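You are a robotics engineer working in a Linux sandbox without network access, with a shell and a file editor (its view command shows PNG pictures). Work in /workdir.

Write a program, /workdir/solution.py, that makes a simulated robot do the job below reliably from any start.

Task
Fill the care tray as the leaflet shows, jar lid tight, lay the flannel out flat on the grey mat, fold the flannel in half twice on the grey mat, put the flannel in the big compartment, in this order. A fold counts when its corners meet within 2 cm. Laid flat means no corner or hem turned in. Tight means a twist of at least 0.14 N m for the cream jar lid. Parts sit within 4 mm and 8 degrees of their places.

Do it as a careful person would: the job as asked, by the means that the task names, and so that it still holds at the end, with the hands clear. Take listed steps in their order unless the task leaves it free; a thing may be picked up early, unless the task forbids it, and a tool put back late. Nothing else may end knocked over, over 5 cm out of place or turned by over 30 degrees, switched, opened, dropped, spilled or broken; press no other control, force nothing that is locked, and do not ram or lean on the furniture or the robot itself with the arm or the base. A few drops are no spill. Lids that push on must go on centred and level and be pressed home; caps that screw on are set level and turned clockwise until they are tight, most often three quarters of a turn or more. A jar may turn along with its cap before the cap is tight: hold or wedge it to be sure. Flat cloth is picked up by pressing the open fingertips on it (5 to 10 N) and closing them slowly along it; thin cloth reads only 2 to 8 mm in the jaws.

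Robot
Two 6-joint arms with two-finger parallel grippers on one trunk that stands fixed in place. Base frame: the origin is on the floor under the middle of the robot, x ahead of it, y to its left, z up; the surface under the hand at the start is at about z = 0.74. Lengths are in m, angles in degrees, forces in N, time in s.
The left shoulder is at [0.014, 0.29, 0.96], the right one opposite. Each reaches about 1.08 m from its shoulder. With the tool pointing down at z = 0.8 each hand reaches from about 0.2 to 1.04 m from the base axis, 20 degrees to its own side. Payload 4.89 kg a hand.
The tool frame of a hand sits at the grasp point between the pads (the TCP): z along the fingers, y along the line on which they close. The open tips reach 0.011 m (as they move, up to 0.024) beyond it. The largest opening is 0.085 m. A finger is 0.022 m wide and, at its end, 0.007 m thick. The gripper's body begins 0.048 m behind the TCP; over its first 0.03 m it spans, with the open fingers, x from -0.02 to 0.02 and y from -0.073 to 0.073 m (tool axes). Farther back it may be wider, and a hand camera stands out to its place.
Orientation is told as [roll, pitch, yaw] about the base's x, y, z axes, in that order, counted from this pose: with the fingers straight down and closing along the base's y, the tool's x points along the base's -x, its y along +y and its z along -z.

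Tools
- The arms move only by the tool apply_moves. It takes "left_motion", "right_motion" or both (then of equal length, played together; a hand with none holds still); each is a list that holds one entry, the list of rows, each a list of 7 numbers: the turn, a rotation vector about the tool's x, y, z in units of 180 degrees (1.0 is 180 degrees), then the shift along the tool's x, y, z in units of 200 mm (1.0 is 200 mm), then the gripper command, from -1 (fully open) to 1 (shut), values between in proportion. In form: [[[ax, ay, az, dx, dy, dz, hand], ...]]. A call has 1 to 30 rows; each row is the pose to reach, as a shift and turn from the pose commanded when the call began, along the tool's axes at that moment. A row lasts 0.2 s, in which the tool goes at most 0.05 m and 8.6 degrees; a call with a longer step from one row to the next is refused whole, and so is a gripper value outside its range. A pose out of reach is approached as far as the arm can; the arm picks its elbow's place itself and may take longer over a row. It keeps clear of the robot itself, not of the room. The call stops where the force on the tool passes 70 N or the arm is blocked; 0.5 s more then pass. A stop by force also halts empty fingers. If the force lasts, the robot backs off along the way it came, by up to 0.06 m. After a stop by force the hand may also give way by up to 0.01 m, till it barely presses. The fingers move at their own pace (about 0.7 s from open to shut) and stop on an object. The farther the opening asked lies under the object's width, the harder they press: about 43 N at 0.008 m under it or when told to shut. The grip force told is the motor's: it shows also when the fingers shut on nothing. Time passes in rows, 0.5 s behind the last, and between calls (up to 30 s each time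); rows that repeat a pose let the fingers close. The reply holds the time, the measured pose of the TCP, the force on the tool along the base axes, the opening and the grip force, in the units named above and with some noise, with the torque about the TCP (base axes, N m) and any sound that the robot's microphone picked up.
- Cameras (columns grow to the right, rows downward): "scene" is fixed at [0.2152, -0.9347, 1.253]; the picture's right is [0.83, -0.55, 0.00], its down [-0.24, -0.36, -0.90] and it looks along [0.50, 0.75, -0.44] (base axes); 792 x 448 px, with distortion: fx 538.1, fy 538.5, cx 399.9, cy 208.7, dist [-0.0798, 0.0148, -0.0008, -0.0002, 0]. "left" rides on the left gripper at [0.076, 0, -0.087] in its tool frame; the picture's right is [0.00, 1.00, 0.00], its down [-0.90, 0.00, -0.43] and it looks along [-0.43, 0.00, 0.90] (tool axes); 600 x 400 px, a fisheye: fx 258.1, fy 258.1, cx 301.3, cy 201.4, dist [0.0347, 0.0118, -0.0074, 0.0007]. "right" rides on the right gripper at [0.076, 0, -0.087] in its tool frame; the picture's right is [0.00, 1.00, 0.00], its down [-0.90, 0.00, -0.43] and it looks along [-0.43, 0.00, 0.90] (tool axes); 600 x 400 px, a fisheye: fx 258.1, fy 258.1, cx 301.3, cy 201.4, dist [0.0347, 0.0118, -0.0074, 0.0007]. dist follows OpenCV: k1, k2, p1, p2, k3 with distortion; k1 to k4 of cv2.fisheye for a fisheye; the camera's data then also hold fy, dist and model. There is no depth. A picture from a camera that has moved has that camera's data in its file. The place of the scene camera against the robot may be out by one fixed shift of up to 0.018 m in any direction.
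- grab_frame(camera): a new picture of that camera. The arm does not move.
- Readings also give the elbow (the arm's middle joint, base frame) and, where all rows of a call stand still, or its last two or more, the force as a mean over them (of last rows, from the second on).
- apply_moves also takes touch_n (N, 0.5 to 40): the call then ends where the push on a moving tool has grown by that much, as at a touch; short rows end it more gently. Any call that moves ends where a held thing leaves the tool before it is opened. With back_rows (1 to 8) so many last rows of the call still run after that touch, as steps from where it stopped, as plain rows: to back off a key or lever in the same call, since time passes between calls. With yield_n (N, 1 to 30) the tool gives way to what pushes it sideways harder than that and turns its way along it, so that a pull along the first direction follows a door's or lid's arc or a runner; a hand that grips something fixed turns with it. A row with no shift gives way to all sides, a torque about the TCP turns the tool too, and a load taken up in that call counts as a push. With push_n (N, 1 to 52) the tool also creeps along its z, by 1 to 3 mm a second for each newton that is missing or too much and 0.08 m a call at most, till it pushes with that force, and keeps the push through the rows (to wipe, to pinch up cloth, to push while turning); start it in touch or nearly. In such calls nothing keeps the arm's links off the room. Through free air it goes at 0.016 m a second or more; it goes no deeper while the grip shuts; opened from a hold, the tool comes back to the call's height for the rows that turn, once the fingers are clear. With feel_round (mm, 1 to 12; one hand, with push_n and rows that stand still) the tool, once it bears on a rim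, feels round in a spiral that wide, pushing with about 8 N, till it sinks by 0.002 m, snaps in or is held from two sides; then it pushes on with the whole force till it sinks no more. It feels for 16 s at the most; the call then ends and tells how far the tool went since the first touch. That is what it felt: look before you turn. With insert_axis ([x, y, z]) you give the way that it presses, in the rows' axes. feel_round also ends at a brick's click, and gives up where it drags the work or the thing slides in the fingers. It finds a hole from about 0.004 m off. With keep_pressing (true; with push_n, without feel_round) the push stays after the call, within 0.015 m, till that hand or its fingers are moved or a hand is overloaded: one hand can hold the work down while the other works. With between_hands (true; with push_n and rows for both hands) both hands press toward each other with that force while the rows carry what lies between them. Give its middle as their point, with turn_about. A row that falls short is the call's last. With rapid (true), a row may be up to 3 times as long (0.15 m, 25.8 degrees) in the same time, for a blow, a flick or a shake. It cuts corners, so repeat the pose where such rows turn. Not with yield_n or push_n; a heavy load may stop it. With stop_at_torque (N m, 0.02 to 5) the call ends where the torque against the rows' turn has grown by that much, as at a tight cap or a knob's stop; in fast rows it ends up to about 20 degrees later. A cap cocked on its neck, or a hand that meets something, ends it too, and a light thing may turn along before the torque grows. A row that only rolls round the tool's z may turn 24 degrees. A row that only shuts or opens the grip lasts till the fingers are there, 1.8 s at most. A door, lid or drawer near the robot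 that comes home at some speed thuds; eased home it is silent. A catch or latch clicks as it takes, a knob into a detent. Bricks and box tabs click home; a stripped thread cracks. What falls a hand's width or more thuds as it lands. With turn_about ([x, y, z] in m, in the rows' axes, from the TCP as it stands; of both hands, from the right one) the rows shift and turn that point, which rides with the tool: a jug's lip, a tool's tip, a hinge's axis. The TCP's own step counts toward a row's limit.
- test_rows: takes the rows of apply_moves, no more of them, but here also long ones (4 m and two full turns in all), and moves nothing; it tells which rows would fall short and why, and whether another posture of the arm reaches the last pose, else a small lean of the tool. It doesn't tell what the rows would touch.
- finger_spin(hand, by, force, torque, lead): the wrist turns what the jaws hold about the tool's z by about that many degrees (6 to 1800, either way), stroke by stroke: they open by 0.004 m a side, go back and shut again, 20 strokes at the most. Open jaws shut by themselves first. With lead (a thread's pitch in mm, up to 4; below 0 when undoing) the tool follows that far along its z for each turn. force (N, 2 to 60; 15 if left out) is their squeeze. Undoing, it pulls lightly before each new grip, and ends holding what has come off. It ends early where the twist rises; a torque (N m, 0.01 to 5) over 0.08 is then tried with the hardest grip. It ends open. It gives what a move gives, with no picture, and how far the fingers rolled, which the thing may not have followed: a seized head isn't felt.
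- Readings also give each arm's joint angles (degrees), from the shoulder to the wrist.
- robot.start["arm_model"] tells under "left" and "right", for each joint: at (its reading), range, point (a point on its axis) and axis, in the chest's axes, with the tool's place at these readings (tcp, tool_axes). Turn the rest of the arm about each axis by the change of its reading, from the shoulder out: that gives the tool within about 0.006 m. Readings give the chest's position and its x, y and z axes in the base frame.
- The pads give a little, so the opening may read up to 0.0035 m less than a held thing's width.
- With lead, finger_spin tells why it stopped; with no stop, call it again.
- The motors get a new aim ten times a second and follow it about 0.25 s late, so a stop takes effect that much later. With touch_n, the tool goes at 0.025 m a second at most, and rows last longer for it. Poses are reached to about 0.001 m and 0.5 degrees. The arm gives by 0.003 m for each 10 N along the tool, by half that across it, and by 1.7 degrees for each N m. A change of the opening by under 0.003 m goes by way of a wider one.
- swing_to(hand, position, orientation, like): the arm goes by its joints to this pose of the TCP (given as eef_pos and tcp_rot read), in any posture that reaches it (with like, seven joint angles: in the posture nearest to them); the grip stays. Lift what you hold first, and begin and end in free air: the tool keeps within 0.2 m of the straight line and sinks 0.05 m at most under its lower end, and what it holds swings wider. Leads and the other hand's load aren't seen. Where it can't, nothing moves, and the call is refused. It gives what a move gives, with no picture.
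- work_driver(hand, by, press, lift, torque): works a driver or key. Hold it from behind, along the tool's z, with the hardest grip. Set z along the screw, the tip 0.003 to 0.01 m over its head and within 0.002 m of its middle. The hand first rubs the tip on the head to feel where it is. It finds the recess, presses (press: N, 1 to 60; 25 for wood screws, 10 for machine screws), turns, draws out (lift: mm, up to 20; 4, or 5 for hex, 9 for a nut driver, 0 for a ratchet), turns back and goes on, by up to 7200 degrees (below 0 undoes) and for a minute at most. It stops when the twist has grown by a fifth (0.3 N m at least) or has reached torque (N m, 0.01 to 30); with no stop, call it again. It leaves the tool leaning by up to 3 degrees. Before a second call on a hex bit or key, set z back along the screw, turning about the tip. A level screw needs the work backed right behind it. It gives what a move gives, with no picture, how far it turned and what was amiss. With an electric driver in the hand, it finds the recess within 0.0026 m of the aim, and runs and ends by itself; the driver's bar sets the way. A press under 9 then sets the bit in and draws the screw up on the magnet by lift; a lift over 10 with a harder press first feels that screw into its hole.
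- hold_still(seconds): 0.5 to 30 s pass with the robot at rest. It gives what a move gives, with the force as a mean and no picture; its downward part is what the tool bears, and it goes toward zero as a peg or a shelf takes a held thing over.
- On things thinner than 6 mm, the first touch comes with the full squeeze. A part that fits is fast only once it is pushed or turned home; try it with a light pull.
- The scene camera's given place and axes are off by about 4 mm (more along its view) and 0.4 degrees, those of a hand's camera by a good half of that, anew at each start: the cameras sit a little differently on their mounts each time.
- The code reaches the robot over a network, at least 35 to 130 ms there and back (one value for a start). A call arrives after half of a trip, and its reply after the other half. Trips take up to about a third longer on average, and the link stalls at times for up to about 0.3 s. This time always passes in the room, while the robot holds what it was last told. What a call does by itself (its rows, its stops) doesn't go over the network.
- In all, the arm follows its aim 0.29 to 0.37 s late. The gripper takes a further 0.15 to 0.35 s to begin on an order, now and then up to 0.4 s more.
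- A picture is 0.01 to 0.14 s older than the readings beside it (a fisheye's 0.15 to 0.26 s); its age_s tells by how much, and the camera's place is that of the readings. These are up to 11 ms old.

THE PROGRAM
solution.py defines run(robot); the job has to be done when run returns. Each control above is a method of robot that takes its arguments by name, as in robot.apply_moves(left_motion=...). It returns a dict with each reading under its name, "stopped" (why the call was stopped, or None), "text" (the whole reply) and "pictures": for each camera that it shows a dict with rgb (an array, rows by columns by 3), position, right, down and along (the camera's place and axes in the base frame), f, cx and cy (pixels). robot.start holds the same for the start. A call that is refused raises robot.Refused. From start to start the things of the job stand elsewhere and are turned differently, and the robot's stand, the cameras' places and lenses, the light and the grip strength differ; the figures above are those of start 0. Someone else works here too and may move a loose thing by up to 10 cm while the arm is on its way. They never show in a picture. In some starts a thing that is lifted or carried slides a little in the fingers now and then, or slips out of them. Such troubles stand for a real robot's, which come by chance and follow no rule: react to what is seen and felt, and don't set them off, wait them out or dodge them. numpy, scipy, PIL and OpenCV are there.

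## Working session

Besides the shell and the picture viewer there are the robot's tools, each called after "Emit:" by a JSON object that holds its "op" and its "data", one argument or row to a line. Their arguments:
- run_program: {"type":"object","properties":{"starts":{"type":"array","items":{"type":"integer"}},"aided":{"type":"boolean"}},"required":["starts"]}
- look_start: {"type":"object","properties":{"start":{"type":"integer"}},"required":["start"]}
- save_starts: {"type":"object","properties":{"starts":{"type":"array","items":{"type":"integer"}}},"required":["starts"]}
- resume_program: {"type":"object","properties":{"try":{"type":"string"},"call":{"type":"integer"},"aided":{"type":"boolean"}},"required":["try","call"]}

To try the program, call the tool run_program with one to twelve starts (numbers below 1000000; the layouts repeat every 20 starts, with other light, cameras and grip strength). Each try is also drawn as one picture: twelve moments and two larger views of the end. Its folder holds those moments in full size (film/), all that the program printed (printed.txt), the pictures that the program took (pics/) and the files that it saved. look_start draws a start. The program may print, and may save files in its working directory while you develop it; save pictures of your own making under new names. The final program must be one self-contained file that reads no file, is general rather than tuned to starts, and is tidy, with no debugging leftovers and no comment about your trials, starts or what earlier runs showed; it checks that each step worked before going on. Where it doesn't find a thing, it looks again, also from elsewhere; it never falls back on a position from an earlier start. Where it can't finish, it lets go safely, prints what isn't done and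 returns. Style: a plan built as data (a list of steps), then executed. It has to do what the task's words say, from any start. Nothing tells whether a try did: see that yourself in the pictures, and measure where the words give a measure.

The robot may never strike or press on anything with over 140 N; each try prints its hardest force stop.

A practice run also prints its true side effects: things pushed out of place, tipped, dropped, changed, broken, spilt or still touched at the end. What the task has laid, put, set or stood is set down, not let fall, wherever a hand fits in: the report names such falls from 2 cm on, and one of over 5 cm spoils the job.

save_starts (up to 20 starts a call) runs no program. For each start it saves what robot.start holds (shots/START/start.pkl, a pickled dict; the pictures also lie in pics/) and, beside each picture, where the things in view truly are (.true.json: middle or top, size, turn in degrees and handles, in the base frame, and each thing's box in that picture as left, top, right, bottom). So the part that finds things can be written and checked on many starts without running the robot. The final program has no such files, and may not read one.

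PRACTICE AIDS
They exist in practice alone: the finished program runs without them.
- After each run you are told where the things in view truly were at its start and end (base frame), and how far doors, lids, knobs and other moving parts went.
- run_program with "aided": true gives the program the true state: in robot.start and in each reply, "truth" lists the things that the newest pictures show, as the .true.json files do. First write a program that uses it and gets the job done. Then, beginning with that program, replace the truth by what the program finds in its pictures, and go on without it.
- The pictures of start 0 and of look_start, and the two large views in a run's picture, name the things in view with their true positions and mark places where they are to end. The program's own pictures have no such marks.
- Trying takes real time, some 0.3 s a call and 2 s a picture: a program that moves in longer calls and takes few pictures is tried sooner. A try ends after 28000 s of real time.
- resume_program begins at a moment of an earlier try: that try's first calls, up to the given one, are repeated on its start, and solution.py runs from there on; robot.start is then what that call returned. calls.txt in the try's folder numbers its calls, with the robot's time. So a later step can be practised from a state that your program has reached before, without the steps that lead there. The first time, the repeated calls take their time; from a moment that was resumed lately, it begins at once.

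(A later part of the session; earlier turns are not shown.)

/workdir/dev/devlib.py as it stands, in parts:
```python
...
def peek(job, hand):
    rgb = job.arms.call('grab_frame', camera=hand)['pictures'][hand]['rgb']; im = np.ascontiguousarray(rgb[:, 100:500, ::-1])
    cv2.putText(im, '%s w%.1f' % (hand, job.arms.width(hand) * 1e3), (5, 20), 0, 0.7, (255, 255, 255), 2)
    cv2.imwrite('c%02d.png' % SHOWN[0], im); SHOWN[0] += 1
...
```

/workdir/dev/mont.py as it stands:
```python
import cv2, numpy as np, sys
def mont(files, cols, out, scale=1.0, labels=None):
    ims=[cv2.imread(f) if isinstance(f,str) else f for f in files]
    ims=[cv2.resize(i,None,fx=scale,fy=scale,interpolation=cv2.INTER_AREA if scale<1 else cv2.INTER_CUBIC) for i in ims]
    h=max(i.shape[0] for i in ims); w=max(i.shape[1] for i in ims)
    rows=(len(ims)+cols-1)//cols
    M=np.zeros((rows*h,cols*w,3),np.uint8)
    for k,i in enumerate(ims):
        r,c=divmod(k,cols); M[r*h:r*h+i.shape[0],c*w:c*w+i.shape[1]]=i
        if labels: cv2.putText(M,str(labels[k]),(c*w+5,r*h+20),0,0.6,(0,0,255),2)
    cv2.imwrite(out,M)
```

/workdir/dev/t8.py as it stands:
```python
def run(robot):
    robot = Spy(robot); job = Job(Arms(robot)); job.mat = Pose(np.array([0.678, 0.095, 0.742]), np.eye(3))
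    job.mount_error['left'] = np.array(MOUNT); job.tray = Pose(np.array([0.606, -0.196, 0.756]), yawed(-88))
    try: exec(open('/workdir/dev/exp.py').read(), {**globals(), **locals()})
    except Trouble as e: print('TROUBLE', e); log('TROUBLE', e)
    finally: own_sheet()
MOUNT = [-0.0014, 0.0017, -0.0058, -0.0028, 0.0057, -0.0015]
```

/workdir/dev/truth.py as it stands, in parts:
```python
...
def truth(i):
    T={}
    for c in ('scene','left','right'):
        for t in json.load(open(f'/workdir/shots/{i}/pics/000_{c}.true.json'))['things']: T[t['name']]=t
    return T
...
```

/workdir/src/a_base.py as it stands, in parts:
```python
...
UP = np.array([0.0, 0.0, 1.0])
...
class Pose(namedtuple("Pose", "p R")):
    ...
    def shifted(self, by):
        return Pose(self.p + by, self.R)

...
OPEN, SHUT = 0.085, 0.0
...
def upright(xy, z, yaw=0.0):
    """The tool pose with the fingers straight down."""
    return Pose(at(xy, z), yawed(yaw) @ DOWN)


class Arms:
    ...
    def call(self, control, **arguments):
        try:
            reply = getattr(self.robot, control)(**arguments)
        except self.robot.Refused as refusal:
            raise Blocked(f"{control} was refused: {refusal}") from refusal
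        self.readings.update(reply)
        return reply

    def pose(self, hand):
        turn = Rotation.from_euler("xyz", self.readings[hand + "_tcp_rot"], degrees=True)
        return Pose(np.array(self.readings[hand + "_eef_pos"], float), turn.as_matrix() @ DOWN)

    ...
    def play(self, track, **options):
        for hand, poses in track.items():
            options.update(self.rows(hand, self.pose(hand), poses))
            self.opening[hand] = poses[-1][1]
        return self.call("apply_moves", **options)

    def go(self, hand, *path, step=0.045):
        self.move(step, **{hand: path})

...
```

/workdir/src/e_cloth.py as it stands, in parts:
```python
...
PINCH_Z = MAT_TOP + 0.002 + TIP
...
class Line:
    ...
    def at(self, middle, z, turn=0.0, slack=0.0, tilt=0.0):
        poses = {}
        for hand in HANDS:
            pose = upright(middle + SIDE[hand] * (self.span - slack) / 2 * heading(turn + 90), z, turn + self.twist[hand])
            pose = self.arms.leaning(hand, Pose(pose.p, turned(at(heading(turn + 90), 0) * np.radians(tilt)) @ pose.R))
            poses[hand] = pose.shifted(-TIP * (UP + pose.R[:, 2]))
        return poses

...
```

Emit:
{"op": "resume_program", "data": {
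  "try": "013_start1",
  "call": 74,
  "aided": true
}}

```text
start 1: the program ran to its end; ended at 244 s after 27 calls; force stops 0; side effects: none; picture: runs/015_start1/film.png
truly, at the start (base frame, m): care tray middle [0.606, -0.196, 0.756], turned -88.0 degrees; black polish tin middle [0.585, -0.341, 0.751], turned -90.0 degrees; brown polish tin middle [0.746, -0.432, 0.751], turned 10.0 degrees; suede block middle [0.607, -0.442, 0.753], turned -165.0 degrees; horsehair brush middle [0.704, -0.35, 0.756], turned -16.0 degrees; shoe cream jar middle [0.825, -0.324, 0.762], turned 128.0 degrees; cream jar lid middle [0.521, -0.509, 0.747], turned -135.0 degrees; flannel middle [0.676, 0.332, 0.758], its own corners [[0.576, 0.344, 0.741], [0.675, 0.302, 0.741], [0.76, 0.264, 0.744], [0.683, 0.407, 0.741]], 25% lying open; grey mat top [0.678, 0.095, 0.742], turned -90.0 degrees; big compartment top [0.534, -0.199, 0.746], turned -88.0 degrees; heel trim middle [0.651, -0.603, 0.756], turned -90.0 degrees; heel block middle [0.567, -0.603, 0.754], turned -90.0 degrees; leaflet middle [0.947, 0.12, 0.873], turned -90.0 degrees; heel lift middle [0.735, -0.603, 0.752], turned -90.0 degrees
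truly, at the end (base frame, m): care tray middle [0.606, -0.196, 0.756], turned -88.0 degrees; black polish tin middle [0.585, -0.341, 0.751], turned -90.0 degrees; brown polish tin middle [0.746, -0.432, 0.751], turned 10.0 degrees; suede block middle [0.607, -0.442, 0.753], turned -165.0 degrees; horsehair brush middle [0.704, -0.35, 0.756], turned -16.0 degrees; shoe cream jar middle [0.825, -0.324, 0.762], turned 128.0 degrees; cream jar lid middle [0.521, -0.509, 0.747], turned -135.0 degrees; flannel middle [0.651, 0.089, 0.75], its own corners [[0.678, 0.169, 0.756], [0.673, 0.167, 0.762], [0.678, 0.167, 0.743], [0.692, 0.169, 0.745]], 25% lying open; grey mat top [0.678, 0.095, 0.742], turned -90.0 degrees; big compartment top [0.534, -0.199, 0.746], turned -88.0 degrees; leaflet middle [0.947, 0.12, 0.873], turned -90.0 degrees; heel block middle [0.567, -0.603, 0.754], turned -90.0 degrees; heel trim middle [0.651, -0.603, 0.756], turned -90.0 degrees; steel shank middle [0.618, -0.681, 0.772], turned -90.0 degrees; heel lift middle [0.735, -0.603, 0.752], turned -90.0 degrees
fold2 [[-2, 2, 4], [-7, 2, 10], [-2, 0, -9], [11, -3, -7]] [137. 134.]
```

View /workdir/view/e.png

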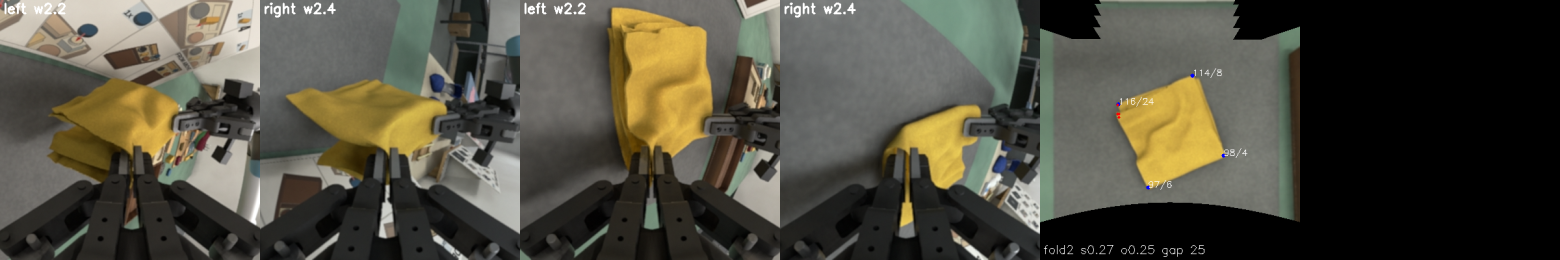

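```bash
cd /workdir
cat > dev/exp.py <<'E'
arms = job.arms
def fl(tag):
    arms.go('left', upright((0.745, 0.20), 0.80, 20), OPEN); peek(job, 'left'); t = robot.truth['flannel']; print(tag, t['own_corners'][:2], t['top_z'])
def press(xy, n, by=(0, 0), k=8, yaw=20, op=0.0):
    arms.go('left', upright(xy, 0.80, yaw), op); arms.go('left', upright(xy, PINCH_Z + 0.003, yaw), step=0.01); p = arms.pose('left')
    arms.play({'left': [(p, op)] * 5 + [(p.shifted(at(by, 0) * (i + 1) / k), op) for i in range(k)]}, push_n=n); arms.go('left', arms.pose('left').shifted(0.035 * UP))
fl('before')
arms.call('hold_still', seconds=8); fl('waited')
press((0.762, 0.184), 15); fl('pressed')
press((0.745, 0.170), 15, op=0.01); fl('pressed2')
press((0.75, 0.175), 30, k=20); fl('pressed3')
E
sed -i 's/job = Job(Arms(robot)); job.mat = Pose(np.array(\[0.678/job = Job(Arms(robot)); job.mat = Pose(np.array([0.678/; s/exec(open(.\/workdir\/dev\/exp.py.).read(), {\*\*globals(), \*\*locals()})/exec(open("\/workdir\/dev\/exp.py").read(), dict(globals(), job=job, robot=robot))/' dev/t8.py; dev/mk t8
```

```text
(no output)
```

Emit:
{"op": "resume_program", "data": {
  "try": "013_start1",
  "call": 74,
  "aided": true
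}}

```text
start 1: the program ran to its end; ended at 234 s after 21 calls; force stops 0; side effects: none; picture: runs/016_start1/film.png
truly, at the start (base frame, m): care tray middle [0.606, -0.196, 0.756], turned -88.0 degrees; black polish tin middle [0.585, -0.341, 0.751], turned -90.0 degrees; brown polish tin middle [0.746, -0.432, 0.751], turned 10.0 degrees; suede block middle [0.607, -0.442, 0.753], turned -165.0 degrees; horsehair brush middle [0.704, -0.35, 0.756], turned -16.0 degrees; shoe cream jar middle [0.825, -0.324, 0.762], turned 128.0 degrees; cream jar lid middle [0.521, -0.509, 0.747], turned -135.0 degrees; flannel middle [0.676, 0.332, 0.758], its own corners [[0.576, 0.344, 0.741], [0.675, 0.302, 0.741], [0.76, 0.264, 0.744], [0.683, 0.407, 0.741]], 25% lying open; grey mat top [0.678, 0.095, 0.742], turned -90.0 degrees; big compartment top [0.534, -0.199, 0.746], turned -88.0 degrees; heel trim middle [0.651, -0.603, 0.756], turned -90.0 degrees; heel block middle [0.567, -0.603, 0.754], turned -90.0 degrees; leaflet middle [0.947, 0.12, 0.873], turned -90.0 degrees; heel lift middle [0.735, -0.603, 0.752], turned -90.0 degrees
truly, at the end (base frame, m): care tray middle [0.606, -0.196, 0.756], turned -88.0 degrees; black polish tin middle [0.585, -0.341, 0.751], turned -90.0 degrees; brown polish tin middle [0.746, -0.432, 0.751], turned 10.0 degrees; suede block middle [0.607, -0.442, 0.753], turned -165.0 degrees; horsehair brush middle [0.704, -0.35, 0.756], turned -16.0 degrees; shoe cream jar middle [0.825, -0.324, 0.762], turned 128.0 degrees; cream jar lid middle [0.521, -0.509, 0.747], turned -135.0 degrees; flannel middle [0.669, 0.101, 0.746], its own corners [[0.766, 0.201, 0.75], [0.769, 0.197, 0.76], [0.523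, 0.118, 0.747], [0.528, 0.117, 0.743]], 49% lying open; grey mat top [0.678, 0.095, 0.742], turned -90.0 degrees; big compartment top [0.534, -0.199, 0.746], turned -88.0 degrees; leaflet middle [0.947, 0.12, 0.873], turned -90.0 degrees; drying sachet middle [0.806, 0.525, 0.748], turned -90.0 degrees; heel block middle [0.567, -0.603, 0.754], turned -90.0 degrees; heel trim middle [0.651, -0.603, 0.756], turned -90.0 degrees; steel shank middle [0.618, -0.681, 0.772], turned -90.0 degrees; heel lift middle [0.735, -0.603, 0.752], turned -90.0 degrees
before [[0.772, 0.196, 0.757], [0.763, 0.199, 0.763]] 0.766
waited [[0.772, 0.196, 0.757], [0.763, 0.199, 0.763]] 0.766
pressed [[0.766, 0.2, 0.751], [0.767, 0.199, 0.758]] 0.758
pressed2 [[0.766, 0.201, 0.75], [0.769, 0.197, 0.759]] 0.759
TROUBLE the left hand fell short
```

View /workdir/view/e.png

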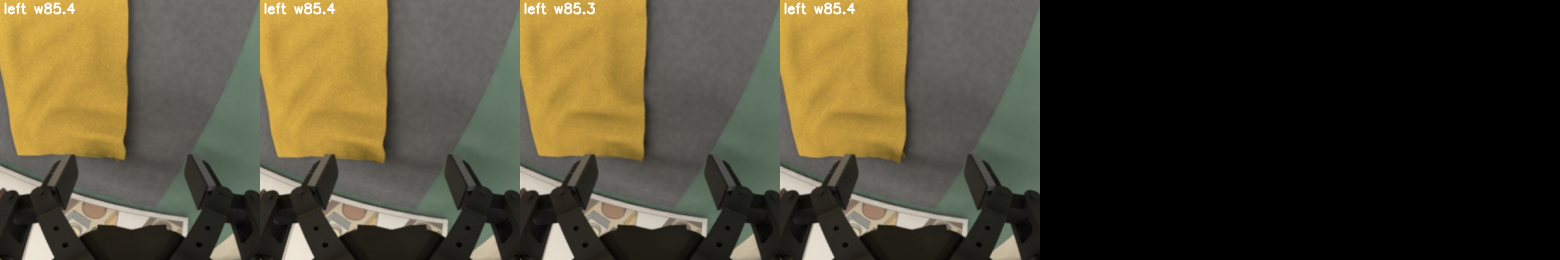

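```bash
cd /workdir; grep -h "^mat" runs/010_start*/log.txt | sed 's/{.*top.: \(\[[^]]*\]\).*}/\1/' | cut -c1-150; for s in 1 4 6 10; do grep "flat?" runs/010_start$s/log.txt | tail -2; done; python3 - <<'E'
import sys; sys.path.insert(0,'dev')
from mont import *
mont(['runs/010_start1/c03.png','runs/010_start1/c04.png','runs/010_start4/c03.png','runs/010_start6/c04.png','runs/010_start6/c05.png','runs/010_start10/c05.png'],3,'view/a.png',1.3)
E
```

```text
mat [0.6277, 0.0454, 0.742] -0.0089 [0.628, 0.045, 0.742] [0.0003, 0.0001, -0.0011, -0.0022, -0.0029, 0.0058]
mat [0.6781, 0.0947, 0.742] 0.1339 [0.678, 0.095, 0.742] [-0.0014, 0.0017, -0.0058, -0.0028, 0.0057, -0.0015]
mat [0.7281, 0.0442, 0.742] -0.1299 [0.728, 0.045, 0.742] [-0.0007, 0.0019, -0.0009, -0.0059, 0.0038, 0.0066]
mat [0.678, 0.0448, 0.742] 0.0429 [0.678, 0.045, 0.742] [-0.0013, 0.0017, 0.0012, 0.0006, 0.0035, -0.0007]
mat [0.7273, -0.0056, 0.742] -0.1447 [0.728, -0.005, 0.742] [0.0008, 0.0004, -0.0054, -0.0067, -0.0001, 0.0033]
mat [0.7267, 0.1446, 0.742] 0.5261 [0.728, 0.145, 0.742] [0.0007, -0.0007, 0.001, -0.0051, 0.0101, -0.007]
mat [0.7776, 0.0451, 0.742] -0.1133 [0.778, 0.045, 0.742] [-0.0025, -0.0008, -0.0037, -0.0007, 0.0009, 0.0036]
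mat [0.6276, -0.0055, 0.742] -0.119 [0.628, -0.005, 0.742] [0.0005, 0.001, -0.0041, -0.0019, 0.0023, 0.0047]
flat? 0.9407 [0.2452, 0.2617] [0.0016, 0.0163, 0.0045, 0.0036] True
flat? 1.0138 [0.2631, 0.2628] [0.0049, 0.0129, 0.0077, 0.0034] True
flat? 0.6537 [0.1795, 0.2142] [0.0413, 0.0074, 0.0795, 0.1027] False
flat? 0.958 [0.2512, 0.255] [0.0058, 0.0043, 0.0101, 0.0041] True
flat? 0.9689 [0.2588, 0.2639] [0.0115, 0.0028, 0.0519, 0.0053] True
flat? 1.0139 [0.2643, 0.2624] [0.0057, 0.0181, 0.0033, 0.0121] True
flat? 0.8963 [0.2424, 0.2484] [0.0166, 0.0044, 0.007, 0.021] True
flat? 0.9536 [0.244, 0.263] [0.001, 0.0146, 0.0036, 0.0036] True
```

View /workdir/view/a.png

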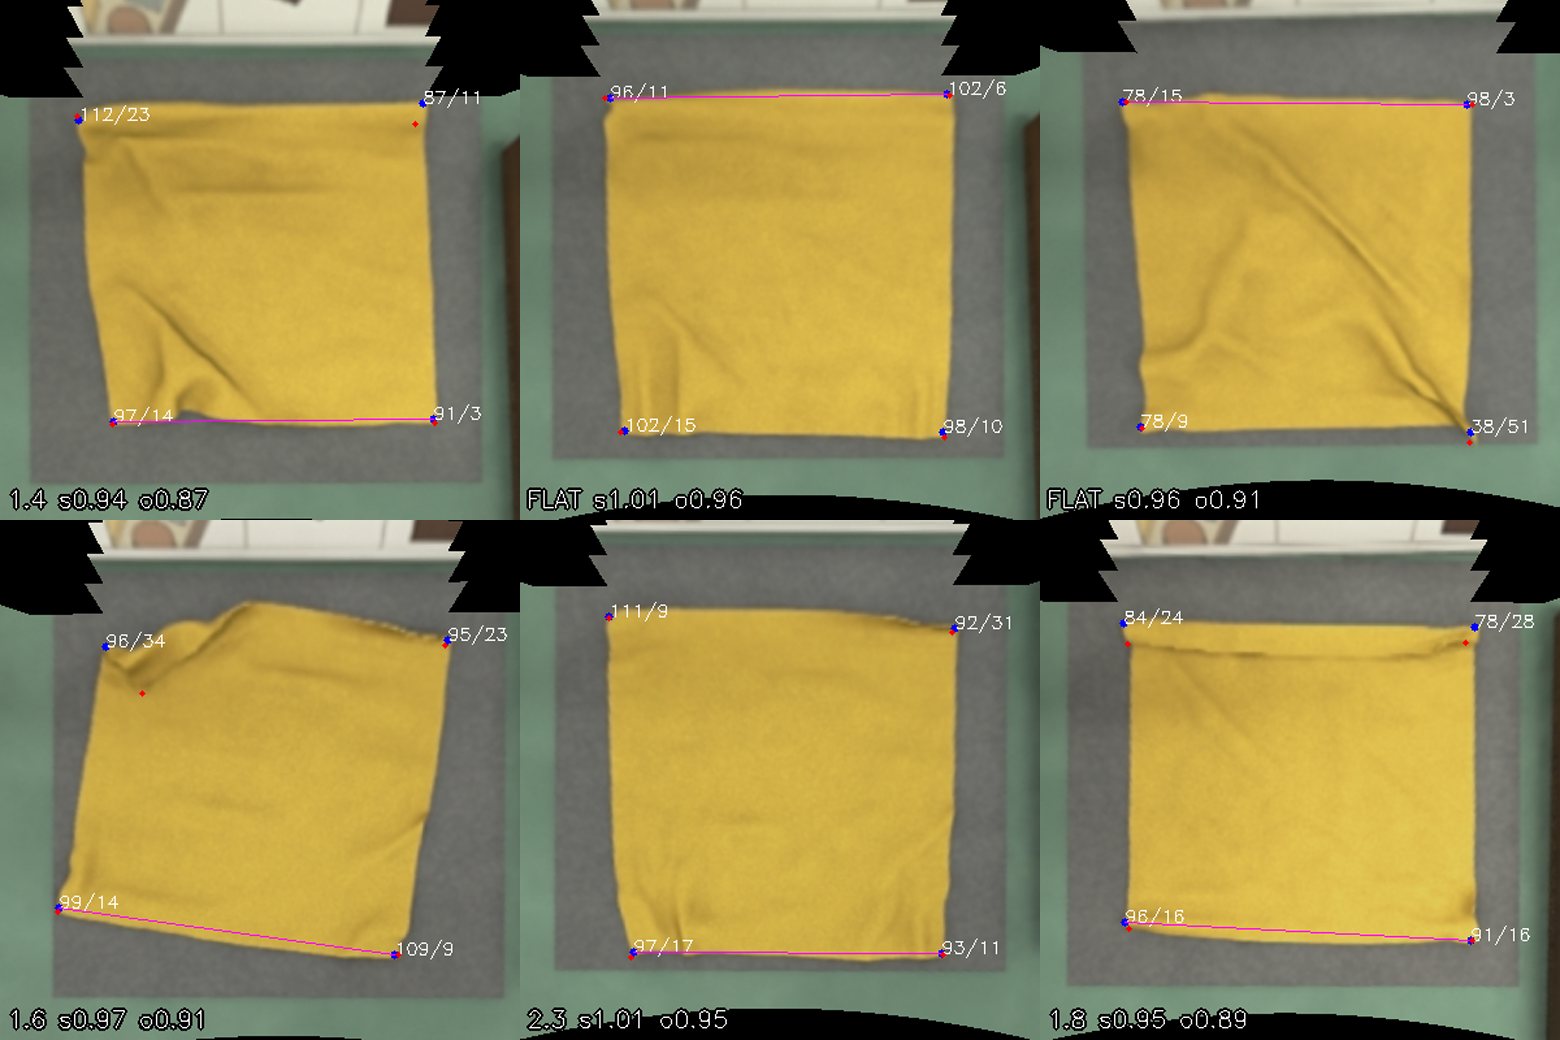

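```bash
cd /workdir && wc -l src/*.py dev/*.py && cat src/a_base.py
```

```text
  222 src/a_base.py
  200 src/b_view.py
   79 src/c_job.py
  400 src/e_cloth.py
   46 dev/base.py
   24 dev/cam.py
   70 dev/devlib.py
   11 dev/exp.py
    6 dev/m1.py
    6 dev/m2.py
   11 dev/mont.py
    8 dev/sheet.py
   21 dev/t1.py
   28 dev/t2.py
   92 dev/t3.py
    6 dev/t4.py
   51 dev/t5.py
   12 dev/t6.py
   21 dev/t7.py
    7 dev/t8.py
    7 dev/truth.py
 1328 total
"""Fill the shoe care tray as its leaflet shows, then flatten, fold and stow the flannel."""
from collections import namedtuple
from dataclasses import dataclass, field

import cv2
import numpy as np
from scipy.optimize import least_squares
from scipy.spatial.transform import Rotation

TABLE = 0.74
HANDS = ("left", "right")
SIDE = {"left": 1.0, "right": -1.0}
UP = np.array([0.0, 0.0, 1.0])


class Trouble(Exception):
    """Something did not go as intended."""


class Blocked(Trouble):
    """A hand did not get to where it was sent."""


# ---------------------------------------------------------------- geometry

def unit(v):
    return np.asarray(v, float) / max(np.linalg.norm(v), 1e-9)


def across(v):
    """The plane vector v, turned left by a right angle."""
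    return np.array([-v[1], v[0]])


def heading(degrees):
    return np.array([np.cos(np.radians(degrees)), np.sin(np.radians(degrees))])


def bearing(v):
    return float(np.degrees(np.arctan2(v[1], v[0])))


def wrap(degrees, period=360.0):
    return (degrees + period / 2) % period - period / 2


def at(xy, z):
    return np.array([xy[0], xy[1], z], float)


def turned(rotvec):
    return Rotation.from_rotvec(rotvec).as_matrix()


def yawed(degrees):
    return turned(UP * np.radians(degrees))


def angle_between(a, b):
    return float(np.degrees(Rotation.from_matrix(a.T @ b).magnitude()))


class Pose(namedtuple("Pose", "p R")):
    """A place and three axes."""

    def __matmul__(self, other):
        return Pose(self.p + self.R @ other.p, self.R @ other.R)

    def inverse(self):
        return Pose(-self.R.T @ self.p, self.R.T)

    def carry(self, points):
        return np.asarray(points, float) @ self.R.T + self.p

    def shifted(self, by):
        return Pose(self.p + by, self.R)

    def nudged(self, six):
        """Shifted by six[:3] and turned by six[3:], both in its own axes."""
        return self @ Pose(np.asarray(six[:3], float), turned(six[3:]))

    def toward(self, other, share):
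        """Part of the way to the other pose; the yaw never passes 180 degrees, where the wrist ends."""
        spin = other.yaw - self.yaw
        tilt = Rotation.from_matrix(self.R.T @ yawed(-spin) @ other.R).as_rotvec()
        return Pose(self.p + share * (other.p - self.p), yawed(share * spin) @ self.R @ turned(share * tilt))

    def turn_to(self, other):
        """How many degrees of turning that way takes."""
        return 4 * max(angle_between(self.toward(other, k / 4).R, self.toward(other, (k + 1) / 4).R) for k in range(4))

    @property
    def xy(self):
        return self.p[:2]

    @property
    def yaw(self):
        """The turn about the vertical, read off the y axis so that it also suits a tool."""
        return wrap(bearing(self.R[:2, 1]) - 90)


# ---------------------------------------------------------------- the arms

DOWN = np.diag([-1.0, 1.0, -1.0])
OPEN, SHUT = 0.085, 0.0
TIP = 0.023                 # from the grasp point to the tips of nearly shut fingers
ARM_LENGTH, WRIST_LINK, WRIST_OFFSET, WRIST_HEIGHT = 0.810, 0.1, 0.134, 0.242


def upright(xy, z, yaw=0.0):
    """The tool pose with the fingers straight down."""
    return Pose(at(xy, z), yawed(yaw) @ DOWN)


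class Arms:
    """Moves the hands through poses given in the base frame and keeps the newest readings."""

    def __init__(self, robot):
        self.robot = robot
        self.readings = dict(robot.start)
        self.opening = {hand: OPEN for hand in HANDS}
        chest = np.array(robot.start["chest position"])
        self.shoulder = {hand: chest + robot.start["arm_model"][hand]["point"][0] for hand in HANDS}

    def call(self, control, **arguments):
        try:
            reply = getattr(self.robot, control)(**arguments)
        except self.robot.Refused as refusal:
            raise Blocked(f"{control} was refused: {refusal}") from refusal
        self.readings.update(reply)
        return reply

    def pose(self, hand):
        turn = Rotation.from_euler("xyz", self.readings[hand + "_tcp_rot"], degrees=True)
        return Pose(np.array(self.readings[hand + "_eef_pos"], float), turn.as_matrix() @ DOWN)

    def width(self, hand):
        return self.readings[hand + "_width"]

    def force(self, hand):
        return np.array(self.readings[hand + "_force"], float)

    def reaches(self, hand, pose):
        """Whether the arm is long enough for a pose with the fingers more or less down."""
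        wrist = pose.p - WRIST_HEIGHT * pose.R[:, 2] - self.shoulder[hand]
        out = np.sqrt(max(wrist[:2] @ wrist[:2] - WRIST_OFFSET ** 2, 0.0))
        lean = pose.R[:2, 2] @ unit(wrist[:2])
        return np.hypot(out - WRIST_LINK * np.sqrt(1 - lean ** 2), wrist[2] - WRIST_LINK * lean) <= ARM_LENGTH

    def leaning(self, hand, pose):
        """The pose, with the fingers leant outward as far as it takes to reach it."""
        axis = at(-across(unit(pose.xy - self.shoulder[hand][:2])), 0)
        for degrees in range(0, 46):
            leant = Pose(pose.p, turned(axis * np.radians(degrees)) @ pose.R)
            if self.reaches(hand, leant):
                break
        return leant

    def rows(self, hand, origin, poses):
        """(pose, opening) pairs as the rows of a call that begins at origin."""
        rows = []
        for pose, opening in poses:
            step = origin.inverse() @ pose
            turn = Rotation.from_matrix(step.R).as_rotvec() / np.pi
            rows.append([*map(float, turn), *map(float, step.p / 0.2), float(1 - 2 * opening / OPEN)])
        return {hand + "_motion": [rows]}

    def track(self, paths, step):
        """Paths of equal length, cut into rows. An entry is a pose or a new opening."""
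        now = {hand: (self.pose(hand), self.opening[hand]) for hand in paths}
        track = {hand: [] for hand in paths}
        for entries in zip(*paths.values()):
            goal = {hand: (entry, now[hand][1]) if isinstance(entry, Pose) else (now[hand][0], entry)
                    for hand, entry in zip(paths, entries)}
            count = 1 + int(max(max(np.linalg.norm(goal[hand][0].p - now[hand][0].p) / step,
                                    now[hand][0].turn_to(goal[hand][0]) / 8.0) for hand in paths))
            for hand in paths:
                track[hand] += [(now[hand][0].toward(goal[hand][0], (k + 1) / count), goal[hand][1])
                                for k in range(count)]
            now = goal
        return track

    def move(self, step=0.045, **paths):
        """Free motion of one hand or both; raises Blocked unless they arrive."""
        track = self.track(paths, step)
        for first in range(0, len(next(iter(track.values()))), 30):
            part = {hand: poses[first:first + 30] for hand, poses in track.items()}
            reply = self.play(part)
            for hand, poses in part.items():
                now, goal = self.pose(hand), poses[-1][0]
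                if reply["stopped"] or np.linalg.norm(now.p - goal.p) > 0.012 or angle_between(now.R, goal.R) > 4:
                    raise Blocked(reply["stopped"] or f"the {hand} hand fell short")

    def play(self, track, **options):
        for hand, poses in track.items():
            options.update(self.rows(hand, self.pose(hand), poses))
            self.opening[hand] = poses[-1][1]
        return self.call("apply_moves", **options)

    def go(self, hand, *path, step=0.045):
        self.move(step, **{hand: path})

    def settle(self, hand, pose):
        """Goes to a pose and takes out what error is left."""
        for _ in range(3):
            self.go(hand, pose)
            now = self.pose(hand)
            if np.linalg.norm(now.p - pose.p) < 0.0005 and angle_between(now.R, pose.R) < 0.4:
                break

    def feel(self, hand, *path, step=0.004, **options):
        """One call that may end at a touch; tells why it stopped, if it did."""
        track = self.track({hand: path}, step)
        return self.play({hand: track[hand][:30]}, **options)["stopped"]

    def passable(self, hand, *path):
        """Whether the arm can follow the path without meeting a limit or the robot itself."""
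        poses = self.track({hand: path}, 0.15)[hand]
        poses = poses[::-1][::1 + len(poses) // 30][::-1]
        return "short" not in self.call("test_rows", **self.rows(hand, self.pose(hand), poses))["text"]
```

```bash
cd /workdir && cat src/b_view.py src/c_job.py
```

```text
# ---------------------------------------------------------------- pictures

TABLE_COLOUR = np.array([112.0, 138.0, 116.0], np.float32)


def balanced(rgb):
    """A picture's colours as they would be in plain light, judged by the green table top."""
    rgb = rgb.astype(np.float32)
    r, g, b = np.moveaxis(rgb, -1, 0)
    green = (g > 1.1 * r) & (g > 1.04 * b) & (g > 60)
    return rgb * (TABLE_COLOUR / np.median(rgb[green], axis=0)) if green.sum() > 500 else rgb


class View:
    """A picture of a hand's fisheye camera, with the place from which it was taken."""

    def __init__(self, picture, tool, opening, mount_error=np.zeros(6)):
        self.rgb = balanced(picture["rgb"])
        self.lens = picture["f"], picture["fy"], picture["cx"], picture["cy"], np.array(picture["dist"])
        axes = Rotation.from_matrix(np.column_stack([picture[k] for k in ("right", "down", "along")]))
        self.told = Pose(np.array(picture["position"], float), axes.as_matrix())
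        self.camera = self.told.nudged(mount_error)
        self.tool, self.opening = tool, opening

    def project(self, points, camera=None):
        fx, fy, cx, cy, k = self.lens
        x, y, z = np.moveaxis((camera or self.camera).inverse().carry(points), -1, 0)
        radius = np.hypot(x, y) + 1e-12
        angle = np.arctan2(radius, z)
        scale = angle * np.polyval([*k[::-1], 1.0], angle ** 2) / radius
        return np.stack([cx + fx * x * scale, cy + fy * y * scale], -1)

    def shows(self, points):
        """Which points lie inside the picture and are not hidden by the gripper."""
        u, v = np.moveaxis(self.project(points), -1, 0)
        height, width = self.rgb.shape[:2]
        seen = (u > 2) & (u < width - 3) & (v > 2) & (v < height - 3)
        seen &= np.hypot(u - width / 2, v - height / 2) < 0.49 * width
        eye = self.tool.inverse().carry(self.camera.p)
        ray = self.tool.inverse().carry(points) - eye
        for x in (0.014, 0.007, 0.0, -0.007, -0.014):
            share = (x - eye[0]) / np.minimum(ray[..., 0], -1e-6)
            y, z = np.abs(eye[1] + share * ray[..., 1]), eye[2] + share * ray[..., 2]
            tips = 0.028 - 0.012 * (self.opening / OPEN) ** 2
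            finger = (y > self.opening / 2 - 0.003) & (y < self.opening / 2 + 0.014 + 1.2 * (tips - z)) & (z < tips)
            seen &= ~((share < 1) & (finger | (z < -0.028)))
        return seen

    def sample(self, pixels):
        pixels = pixels.astype(np.float32)
        return cv2.remap(self.rgb, pixels[..., 0], pixels[..., 1], cv2.INTER_LINEAR, borderMode=cv2.BORDER_REPLICATE)


class Chart:
    """A level plane as one or more views show it; rows run along x and columns along y."""

    def __init__(self, views, low, high, z, cell):
        self.low, self.cell = np.array(low, float), cell
        x, y = (np.arange(a, b, cell) for a, b in zip(low, high))
        points = np.stack(np.broadcast_arrays(x[:, None], y[None, :], z), -1)
        self.xy = points[..., :2]
        self.rgb = np.zeros(points.shape, np.float32)
        nearest = np.full(points.shape[:2], np.inf)
        for view in views:
            distance = np.where(view.shows(points), np.linalg.norm(self.xy - view.camera.xy, axis=-1), np.inf)
            better = distance < nearest
            self.rgb[better] = view.sample(view.project(points))[better]
            nearest = np.minimum(nearest, distance)
        self.seen = np.isfinite(nearest)

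    def place(self, contour):
        """OpenCV's (column, row) points as (x, y)."""
        return self.low + np.asarray(contour, float).reshape(-1, 2)[:, ::-1] * self.cell


def shades(rgb):
    """Brightness against the table's, and the logarithms of red and of blue against green."""
    r, g, b = np.moveaxis(rgb + 6.0, -1, 0)
    return (r + g + b) / (TABLE_COLOUR.sum() + 18), np.log(r / g), np.log(b / g)


def is_table(rgb):
    light, red, blue = shades(rgb)
    return (red < -0.13) & (blue < -0.07) & (light > 0.4)


def stencil(boxes, yaw, cell):
    """A turned correlation kernel; a box is (x, y, half x, half y, weight), and later ones cover earlier ones."""
    radius = int(max(np.hypot(abs(x) + a, abs(y) + b) for x, y, a, b, _ in boxes) / cell) + 1
    grid = np.moveaxis(np.mgrid[-radius:radius + 1, -radius:radius + 1], 0, -1) * cell @ yawed(yaw)[:2, :2]
    kernel = np.zeros(grid.shape[:2], np.float32)
    for x, y, a, b, weight in boxes:
        kernel[(np.abs(grid - (x, y)) <= (a, b)).all(-1)] = weight
    return kernel / kernel.clip(0).sum()


def best_match(chart, layers, yaws):
    """Where and how turned the (mask, boxes) layers fit best: score, place, yaw."""
    best = (-np.inf, None, None)
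    for yaw in yaws:
        score = sum(cv2.filter2D((mask * chart.seen).astype(np.float32), -1, stencil(boxes, yaw, chart.cell),
                                 borderType=cv2.BORDER_CONSTANT) for mask, boxes in layers)
        peak = np.unravel_index(score.argmax(), score.shape)
        if score[peak] > best[0]:
            best = (float(score[peak]), chart.xy[peak], yaw)
    return best


# ---------------------------------------------------------------- fitting outlines to edges

Outline = namedtuple("Outline", "points normals")


def circle(centre, radius, z, count=40):
    normals = np.array([at(heading(360 * k / count), 0) for k in range(count)])
    return Outline(at(centre, z) + radius * normals, normals)


def rectangle(centre, size, z, spacing=0.004, corner=0.003):
    points, normals = [], []
    for normal in np.array([[1.0, 0], [0, 1], [-1, 0], [0, -1]]):
        depth, half = np.abs(normal) @ size / 2, np.abs(across(normal)) @ size / 2 - corner
        for along in np.linspace(-half, half, int(2 * half / spacing) + 2):
            points.append(at(centre + depth * normal + along * across(normal), z))
            normals.append(at(normal, 0))
    return Outline(np.array(points), np.array(normals))


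def joined(*outlines):
    return Outline(*(np.concatenate(arrays) for arrays in zip(*outlines)))


def find_edges(view, pose, outline, span, contrast):
    """Searches across each point of the outline: which points have an edge, its pixel and its direction."""
    points, normals = pose.carry(outline.points), outline.normals @ pose.R.T
    middle = view.project(points)
    outward = (view.project(points + 0.001 * normals) - middle) / 0.001
    along = view.project(points + 0.001 * np.cross(pose.R[:, 2], normals)) - middle
    direction = along[:, ::-1] * (1, -1) / np.linalg.norm(along, axis=1, keepdims=True)
    scale = (outward * direction).sum(1, keepdims=True)
    direction, scale = direction * np.sign(scale), np.abs(scale)
    reach = max(span * np.median(scale), 2.0)
    steps = np.arange(-reach - 2, reach + 2.01, 0.5)
    profile = view.sample(middle[:, None] + steps[None, :, None] * direction[:, None])
    profile = cv2.GaussianBlur(profile, (5, 1), 1.2)
    strength = contrast(profile[:, 4:], profile[:, :-4])
    peak = (strength * (1 - 0.3 * (steps[2:-2] / reach) ** 2))[:, 1:-1].argmax(1) + 1
    a, b, c = (strength[np.arange(len(peak)), peak + k] for k in (-1, 0, 1))
    offset = steps[2:-2][peak] + 0.25 * np.clip((a - c) / np.minimum(a - 2 * b + c, -1e-6), -2, 2)
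    shown = view.shows(points + span * normals) & view.shows(points - span * normals)
    found = shown & (b > 4) & (b >= a) & (b >= c)
    return shown, found, middle + offset[:, None] * direction, direction


def any_change(outside, inside):
    return np.linalg.norm(outside - inside, axis=-1)


def brighter_outside(outside, inside):
    return (outside - inside).mean(-1)


def greener_outside(outside, inside):
    return (outside - inside) @ np.array([-1.0, 1.5, -0.5], np.float32)


Fit = namedtuple("Fit", "pose support mount_error")


def fit_outline(views, pose, outline, contrast, slack, spans, calibrate=False):
    """Moves the outline onto the edges in the views.

    slack holds how far each of the six shifts and turns is expected to go, 0 for not at all. With
    calibrate, the camera's error on its mount is solved for as well. support is the share of the
    outline's visible points that end on an edge.
    """
    slack = np.concatenate([slack, np.repeat([0.004, 0.008], 3) * calibrate])
    free = slack > 0
    state = np.zeros(12)

    def misfit(values, edges):
        state[free] = values * slack[free]
        points = pose.nudged(state[:6]).carry(outline.points)
        gaps = [((view.project(points[found], view.told.nudged(state[6:]) if calibrate else None)
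                  - pixels[found]) * directions[found]).sum(1)
                for view, (_, found, pixels, directions) in zip(views, edges)]
        return np.concatenate([*gaps, 0.3 * values])

    values = np.zeros(free.sum())
    for span in spans:
        edges = [find_edges(view, pose.nudged(state[:6]), outline, span, contrast) for view in views]
        values = least_squares(misfit, values, args=(edges,), loss="cauchy", f_scale=max(0.5, 200 * span)).x
        gaps = misfit(values, edges)[:-len(values)]
        if calibrate:
            for view in views:
                view.camera = view.told.nudged(state[6:])
    shown = sum(edge[0].sum() for edge in edges)
    return Fit(pose.nudged(state[:6]), (np.abs(gaps) < 1.2).sum() / max(shown, 20), state[6:])


# ---------------------------------------------------------------- the job's state

MAT_SIZE, MAT_TOP = np.array([0.33, 0.35]), TABLE + 0.002
CAMERA_OUT, CAMERA_BACK = 0.076, 0.087


@dataclass
class Job:
    """The arms, and what has been learnt about the bench so far."""
    arms: Arms
    mount_error: dict = field(default_factory=lambda: {hand: np.zeros(6) for hand in HANDS})
    mat: Pose = None
    tray: Pose = None
    tray_home: Pose = None
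    cloth: object = None

    def view(self, hand):
        picture = self.arms.call("grab_frame", camera=hand)["pictures"][hand]
        return View(picture, self.arms.pose(hand), self.arms.opening[hand], self.mount_error[hand])

    def viewpoint(self, hand, xy, height, yaw=0.0):
        """A tool pose whose camera is that high over the table and has the place in its clear field."""
        xy = xy + heading(yaw) * (CAMERA_OUT - 0.13 * height)
        return self.arms.leaning(hand, upright(xy, TABLE + height - CAMERA_BACK, yaw))

    def look(self, hand, xy, height, yaw=0.0):
        self.arms.go(hand, self.viewpoint(hand, xy, height, yaw), OPEN)
        return self.view(hand)

    def rest_pose(self, hand):
        y = 0.1 if self.mat is None else self.mat.p[1]
        return upright((0.48, y + SIDE[hand] * 0.48), 1.02)

    def park(self, *hands):
        """Lifts the hands and takes them to their own sides, out of each other's way."""
        paths = {}
        for hand in hands:
            now = self.arms.pose(hand)
            lifted = self.arms.leaning(hand, upright(now.xy, max(now.p[2], 0.93), now.yaw))
            paths[hand] = [lifted, self.rest_pose(hand)]
        if any(np.linalg.norm(self.arms.pose(hand).p - path[-1].p) > 0.03 for hand, path in paths.items()):
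            self.arms.move(**paths)


# ---------------------------------------------------------------- the mat

def spot_mat(views):
    chart = Chart(views, (0.3, -0.35), (1.1, 0.55), MAT_TOP, 0.005)
    light, red, blue = shades(chart.rgb)
    grey = (np.abs(red + 0.04) < 0.07) & (np.abs(blue + 0.05) < 0.08) & (light > 0.5) & (light < 1.15)
    a, b = MAT_SIZE / 2
    layers = [(grey, [(0, 0, a + 0.03, b + 0.03, -1.0), (0, 0, a, b, 1.0)]),
              (-1.0 * is_table(chart.rgb), [(0, 0, a, b, 1.0)])]
    score, xy, yaw = best_match(chart, layers, range(-15, 16, 3))
    return Pose(at(xy, MAT_TOP), yawed(yaw)) if score > 0.3 else None


def find_mat(job):
    """Finds the mat with the left camera, and with it that camera's error on its mount."""
    job.park("right")
    views = []
    for xy in ((0.68, 0.12), (0.75, 0.0), (0.6, 0.25)):
        views.append(job.look("left", np.array(xy), 0.42))
        mat = spot_mat(views)
        if mat is not None:
            break
    else:
        raise Trouble("the grey mat is not to be seen")
    job.mat = mat
    job.park("right")
    for offset, height, yaw in (((0, 0.06), 0.32, 70), ((-0.06, 0.03), 0.27, 0), ((0, -0.03), 0.32, -70)):
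        views.append(job.look("left", mat.xy + offset, height, yaw))
    fit = fit_outline(views, mat, rectangle(np.zeros(2), MAT_SIZE, 0, 0.008), greener_outside,
                      (0.02, 0.02, 0, 0, 0, 0.05), (0.015, 0.008, 0.004, 0.003), calibrate=True)
    if fit.support < 0.35:
        raise Trouble("the edges of the grey mat are unclear")
    job.mat, job.mount_error["left"] = fit.pose, fit.mount_error
```

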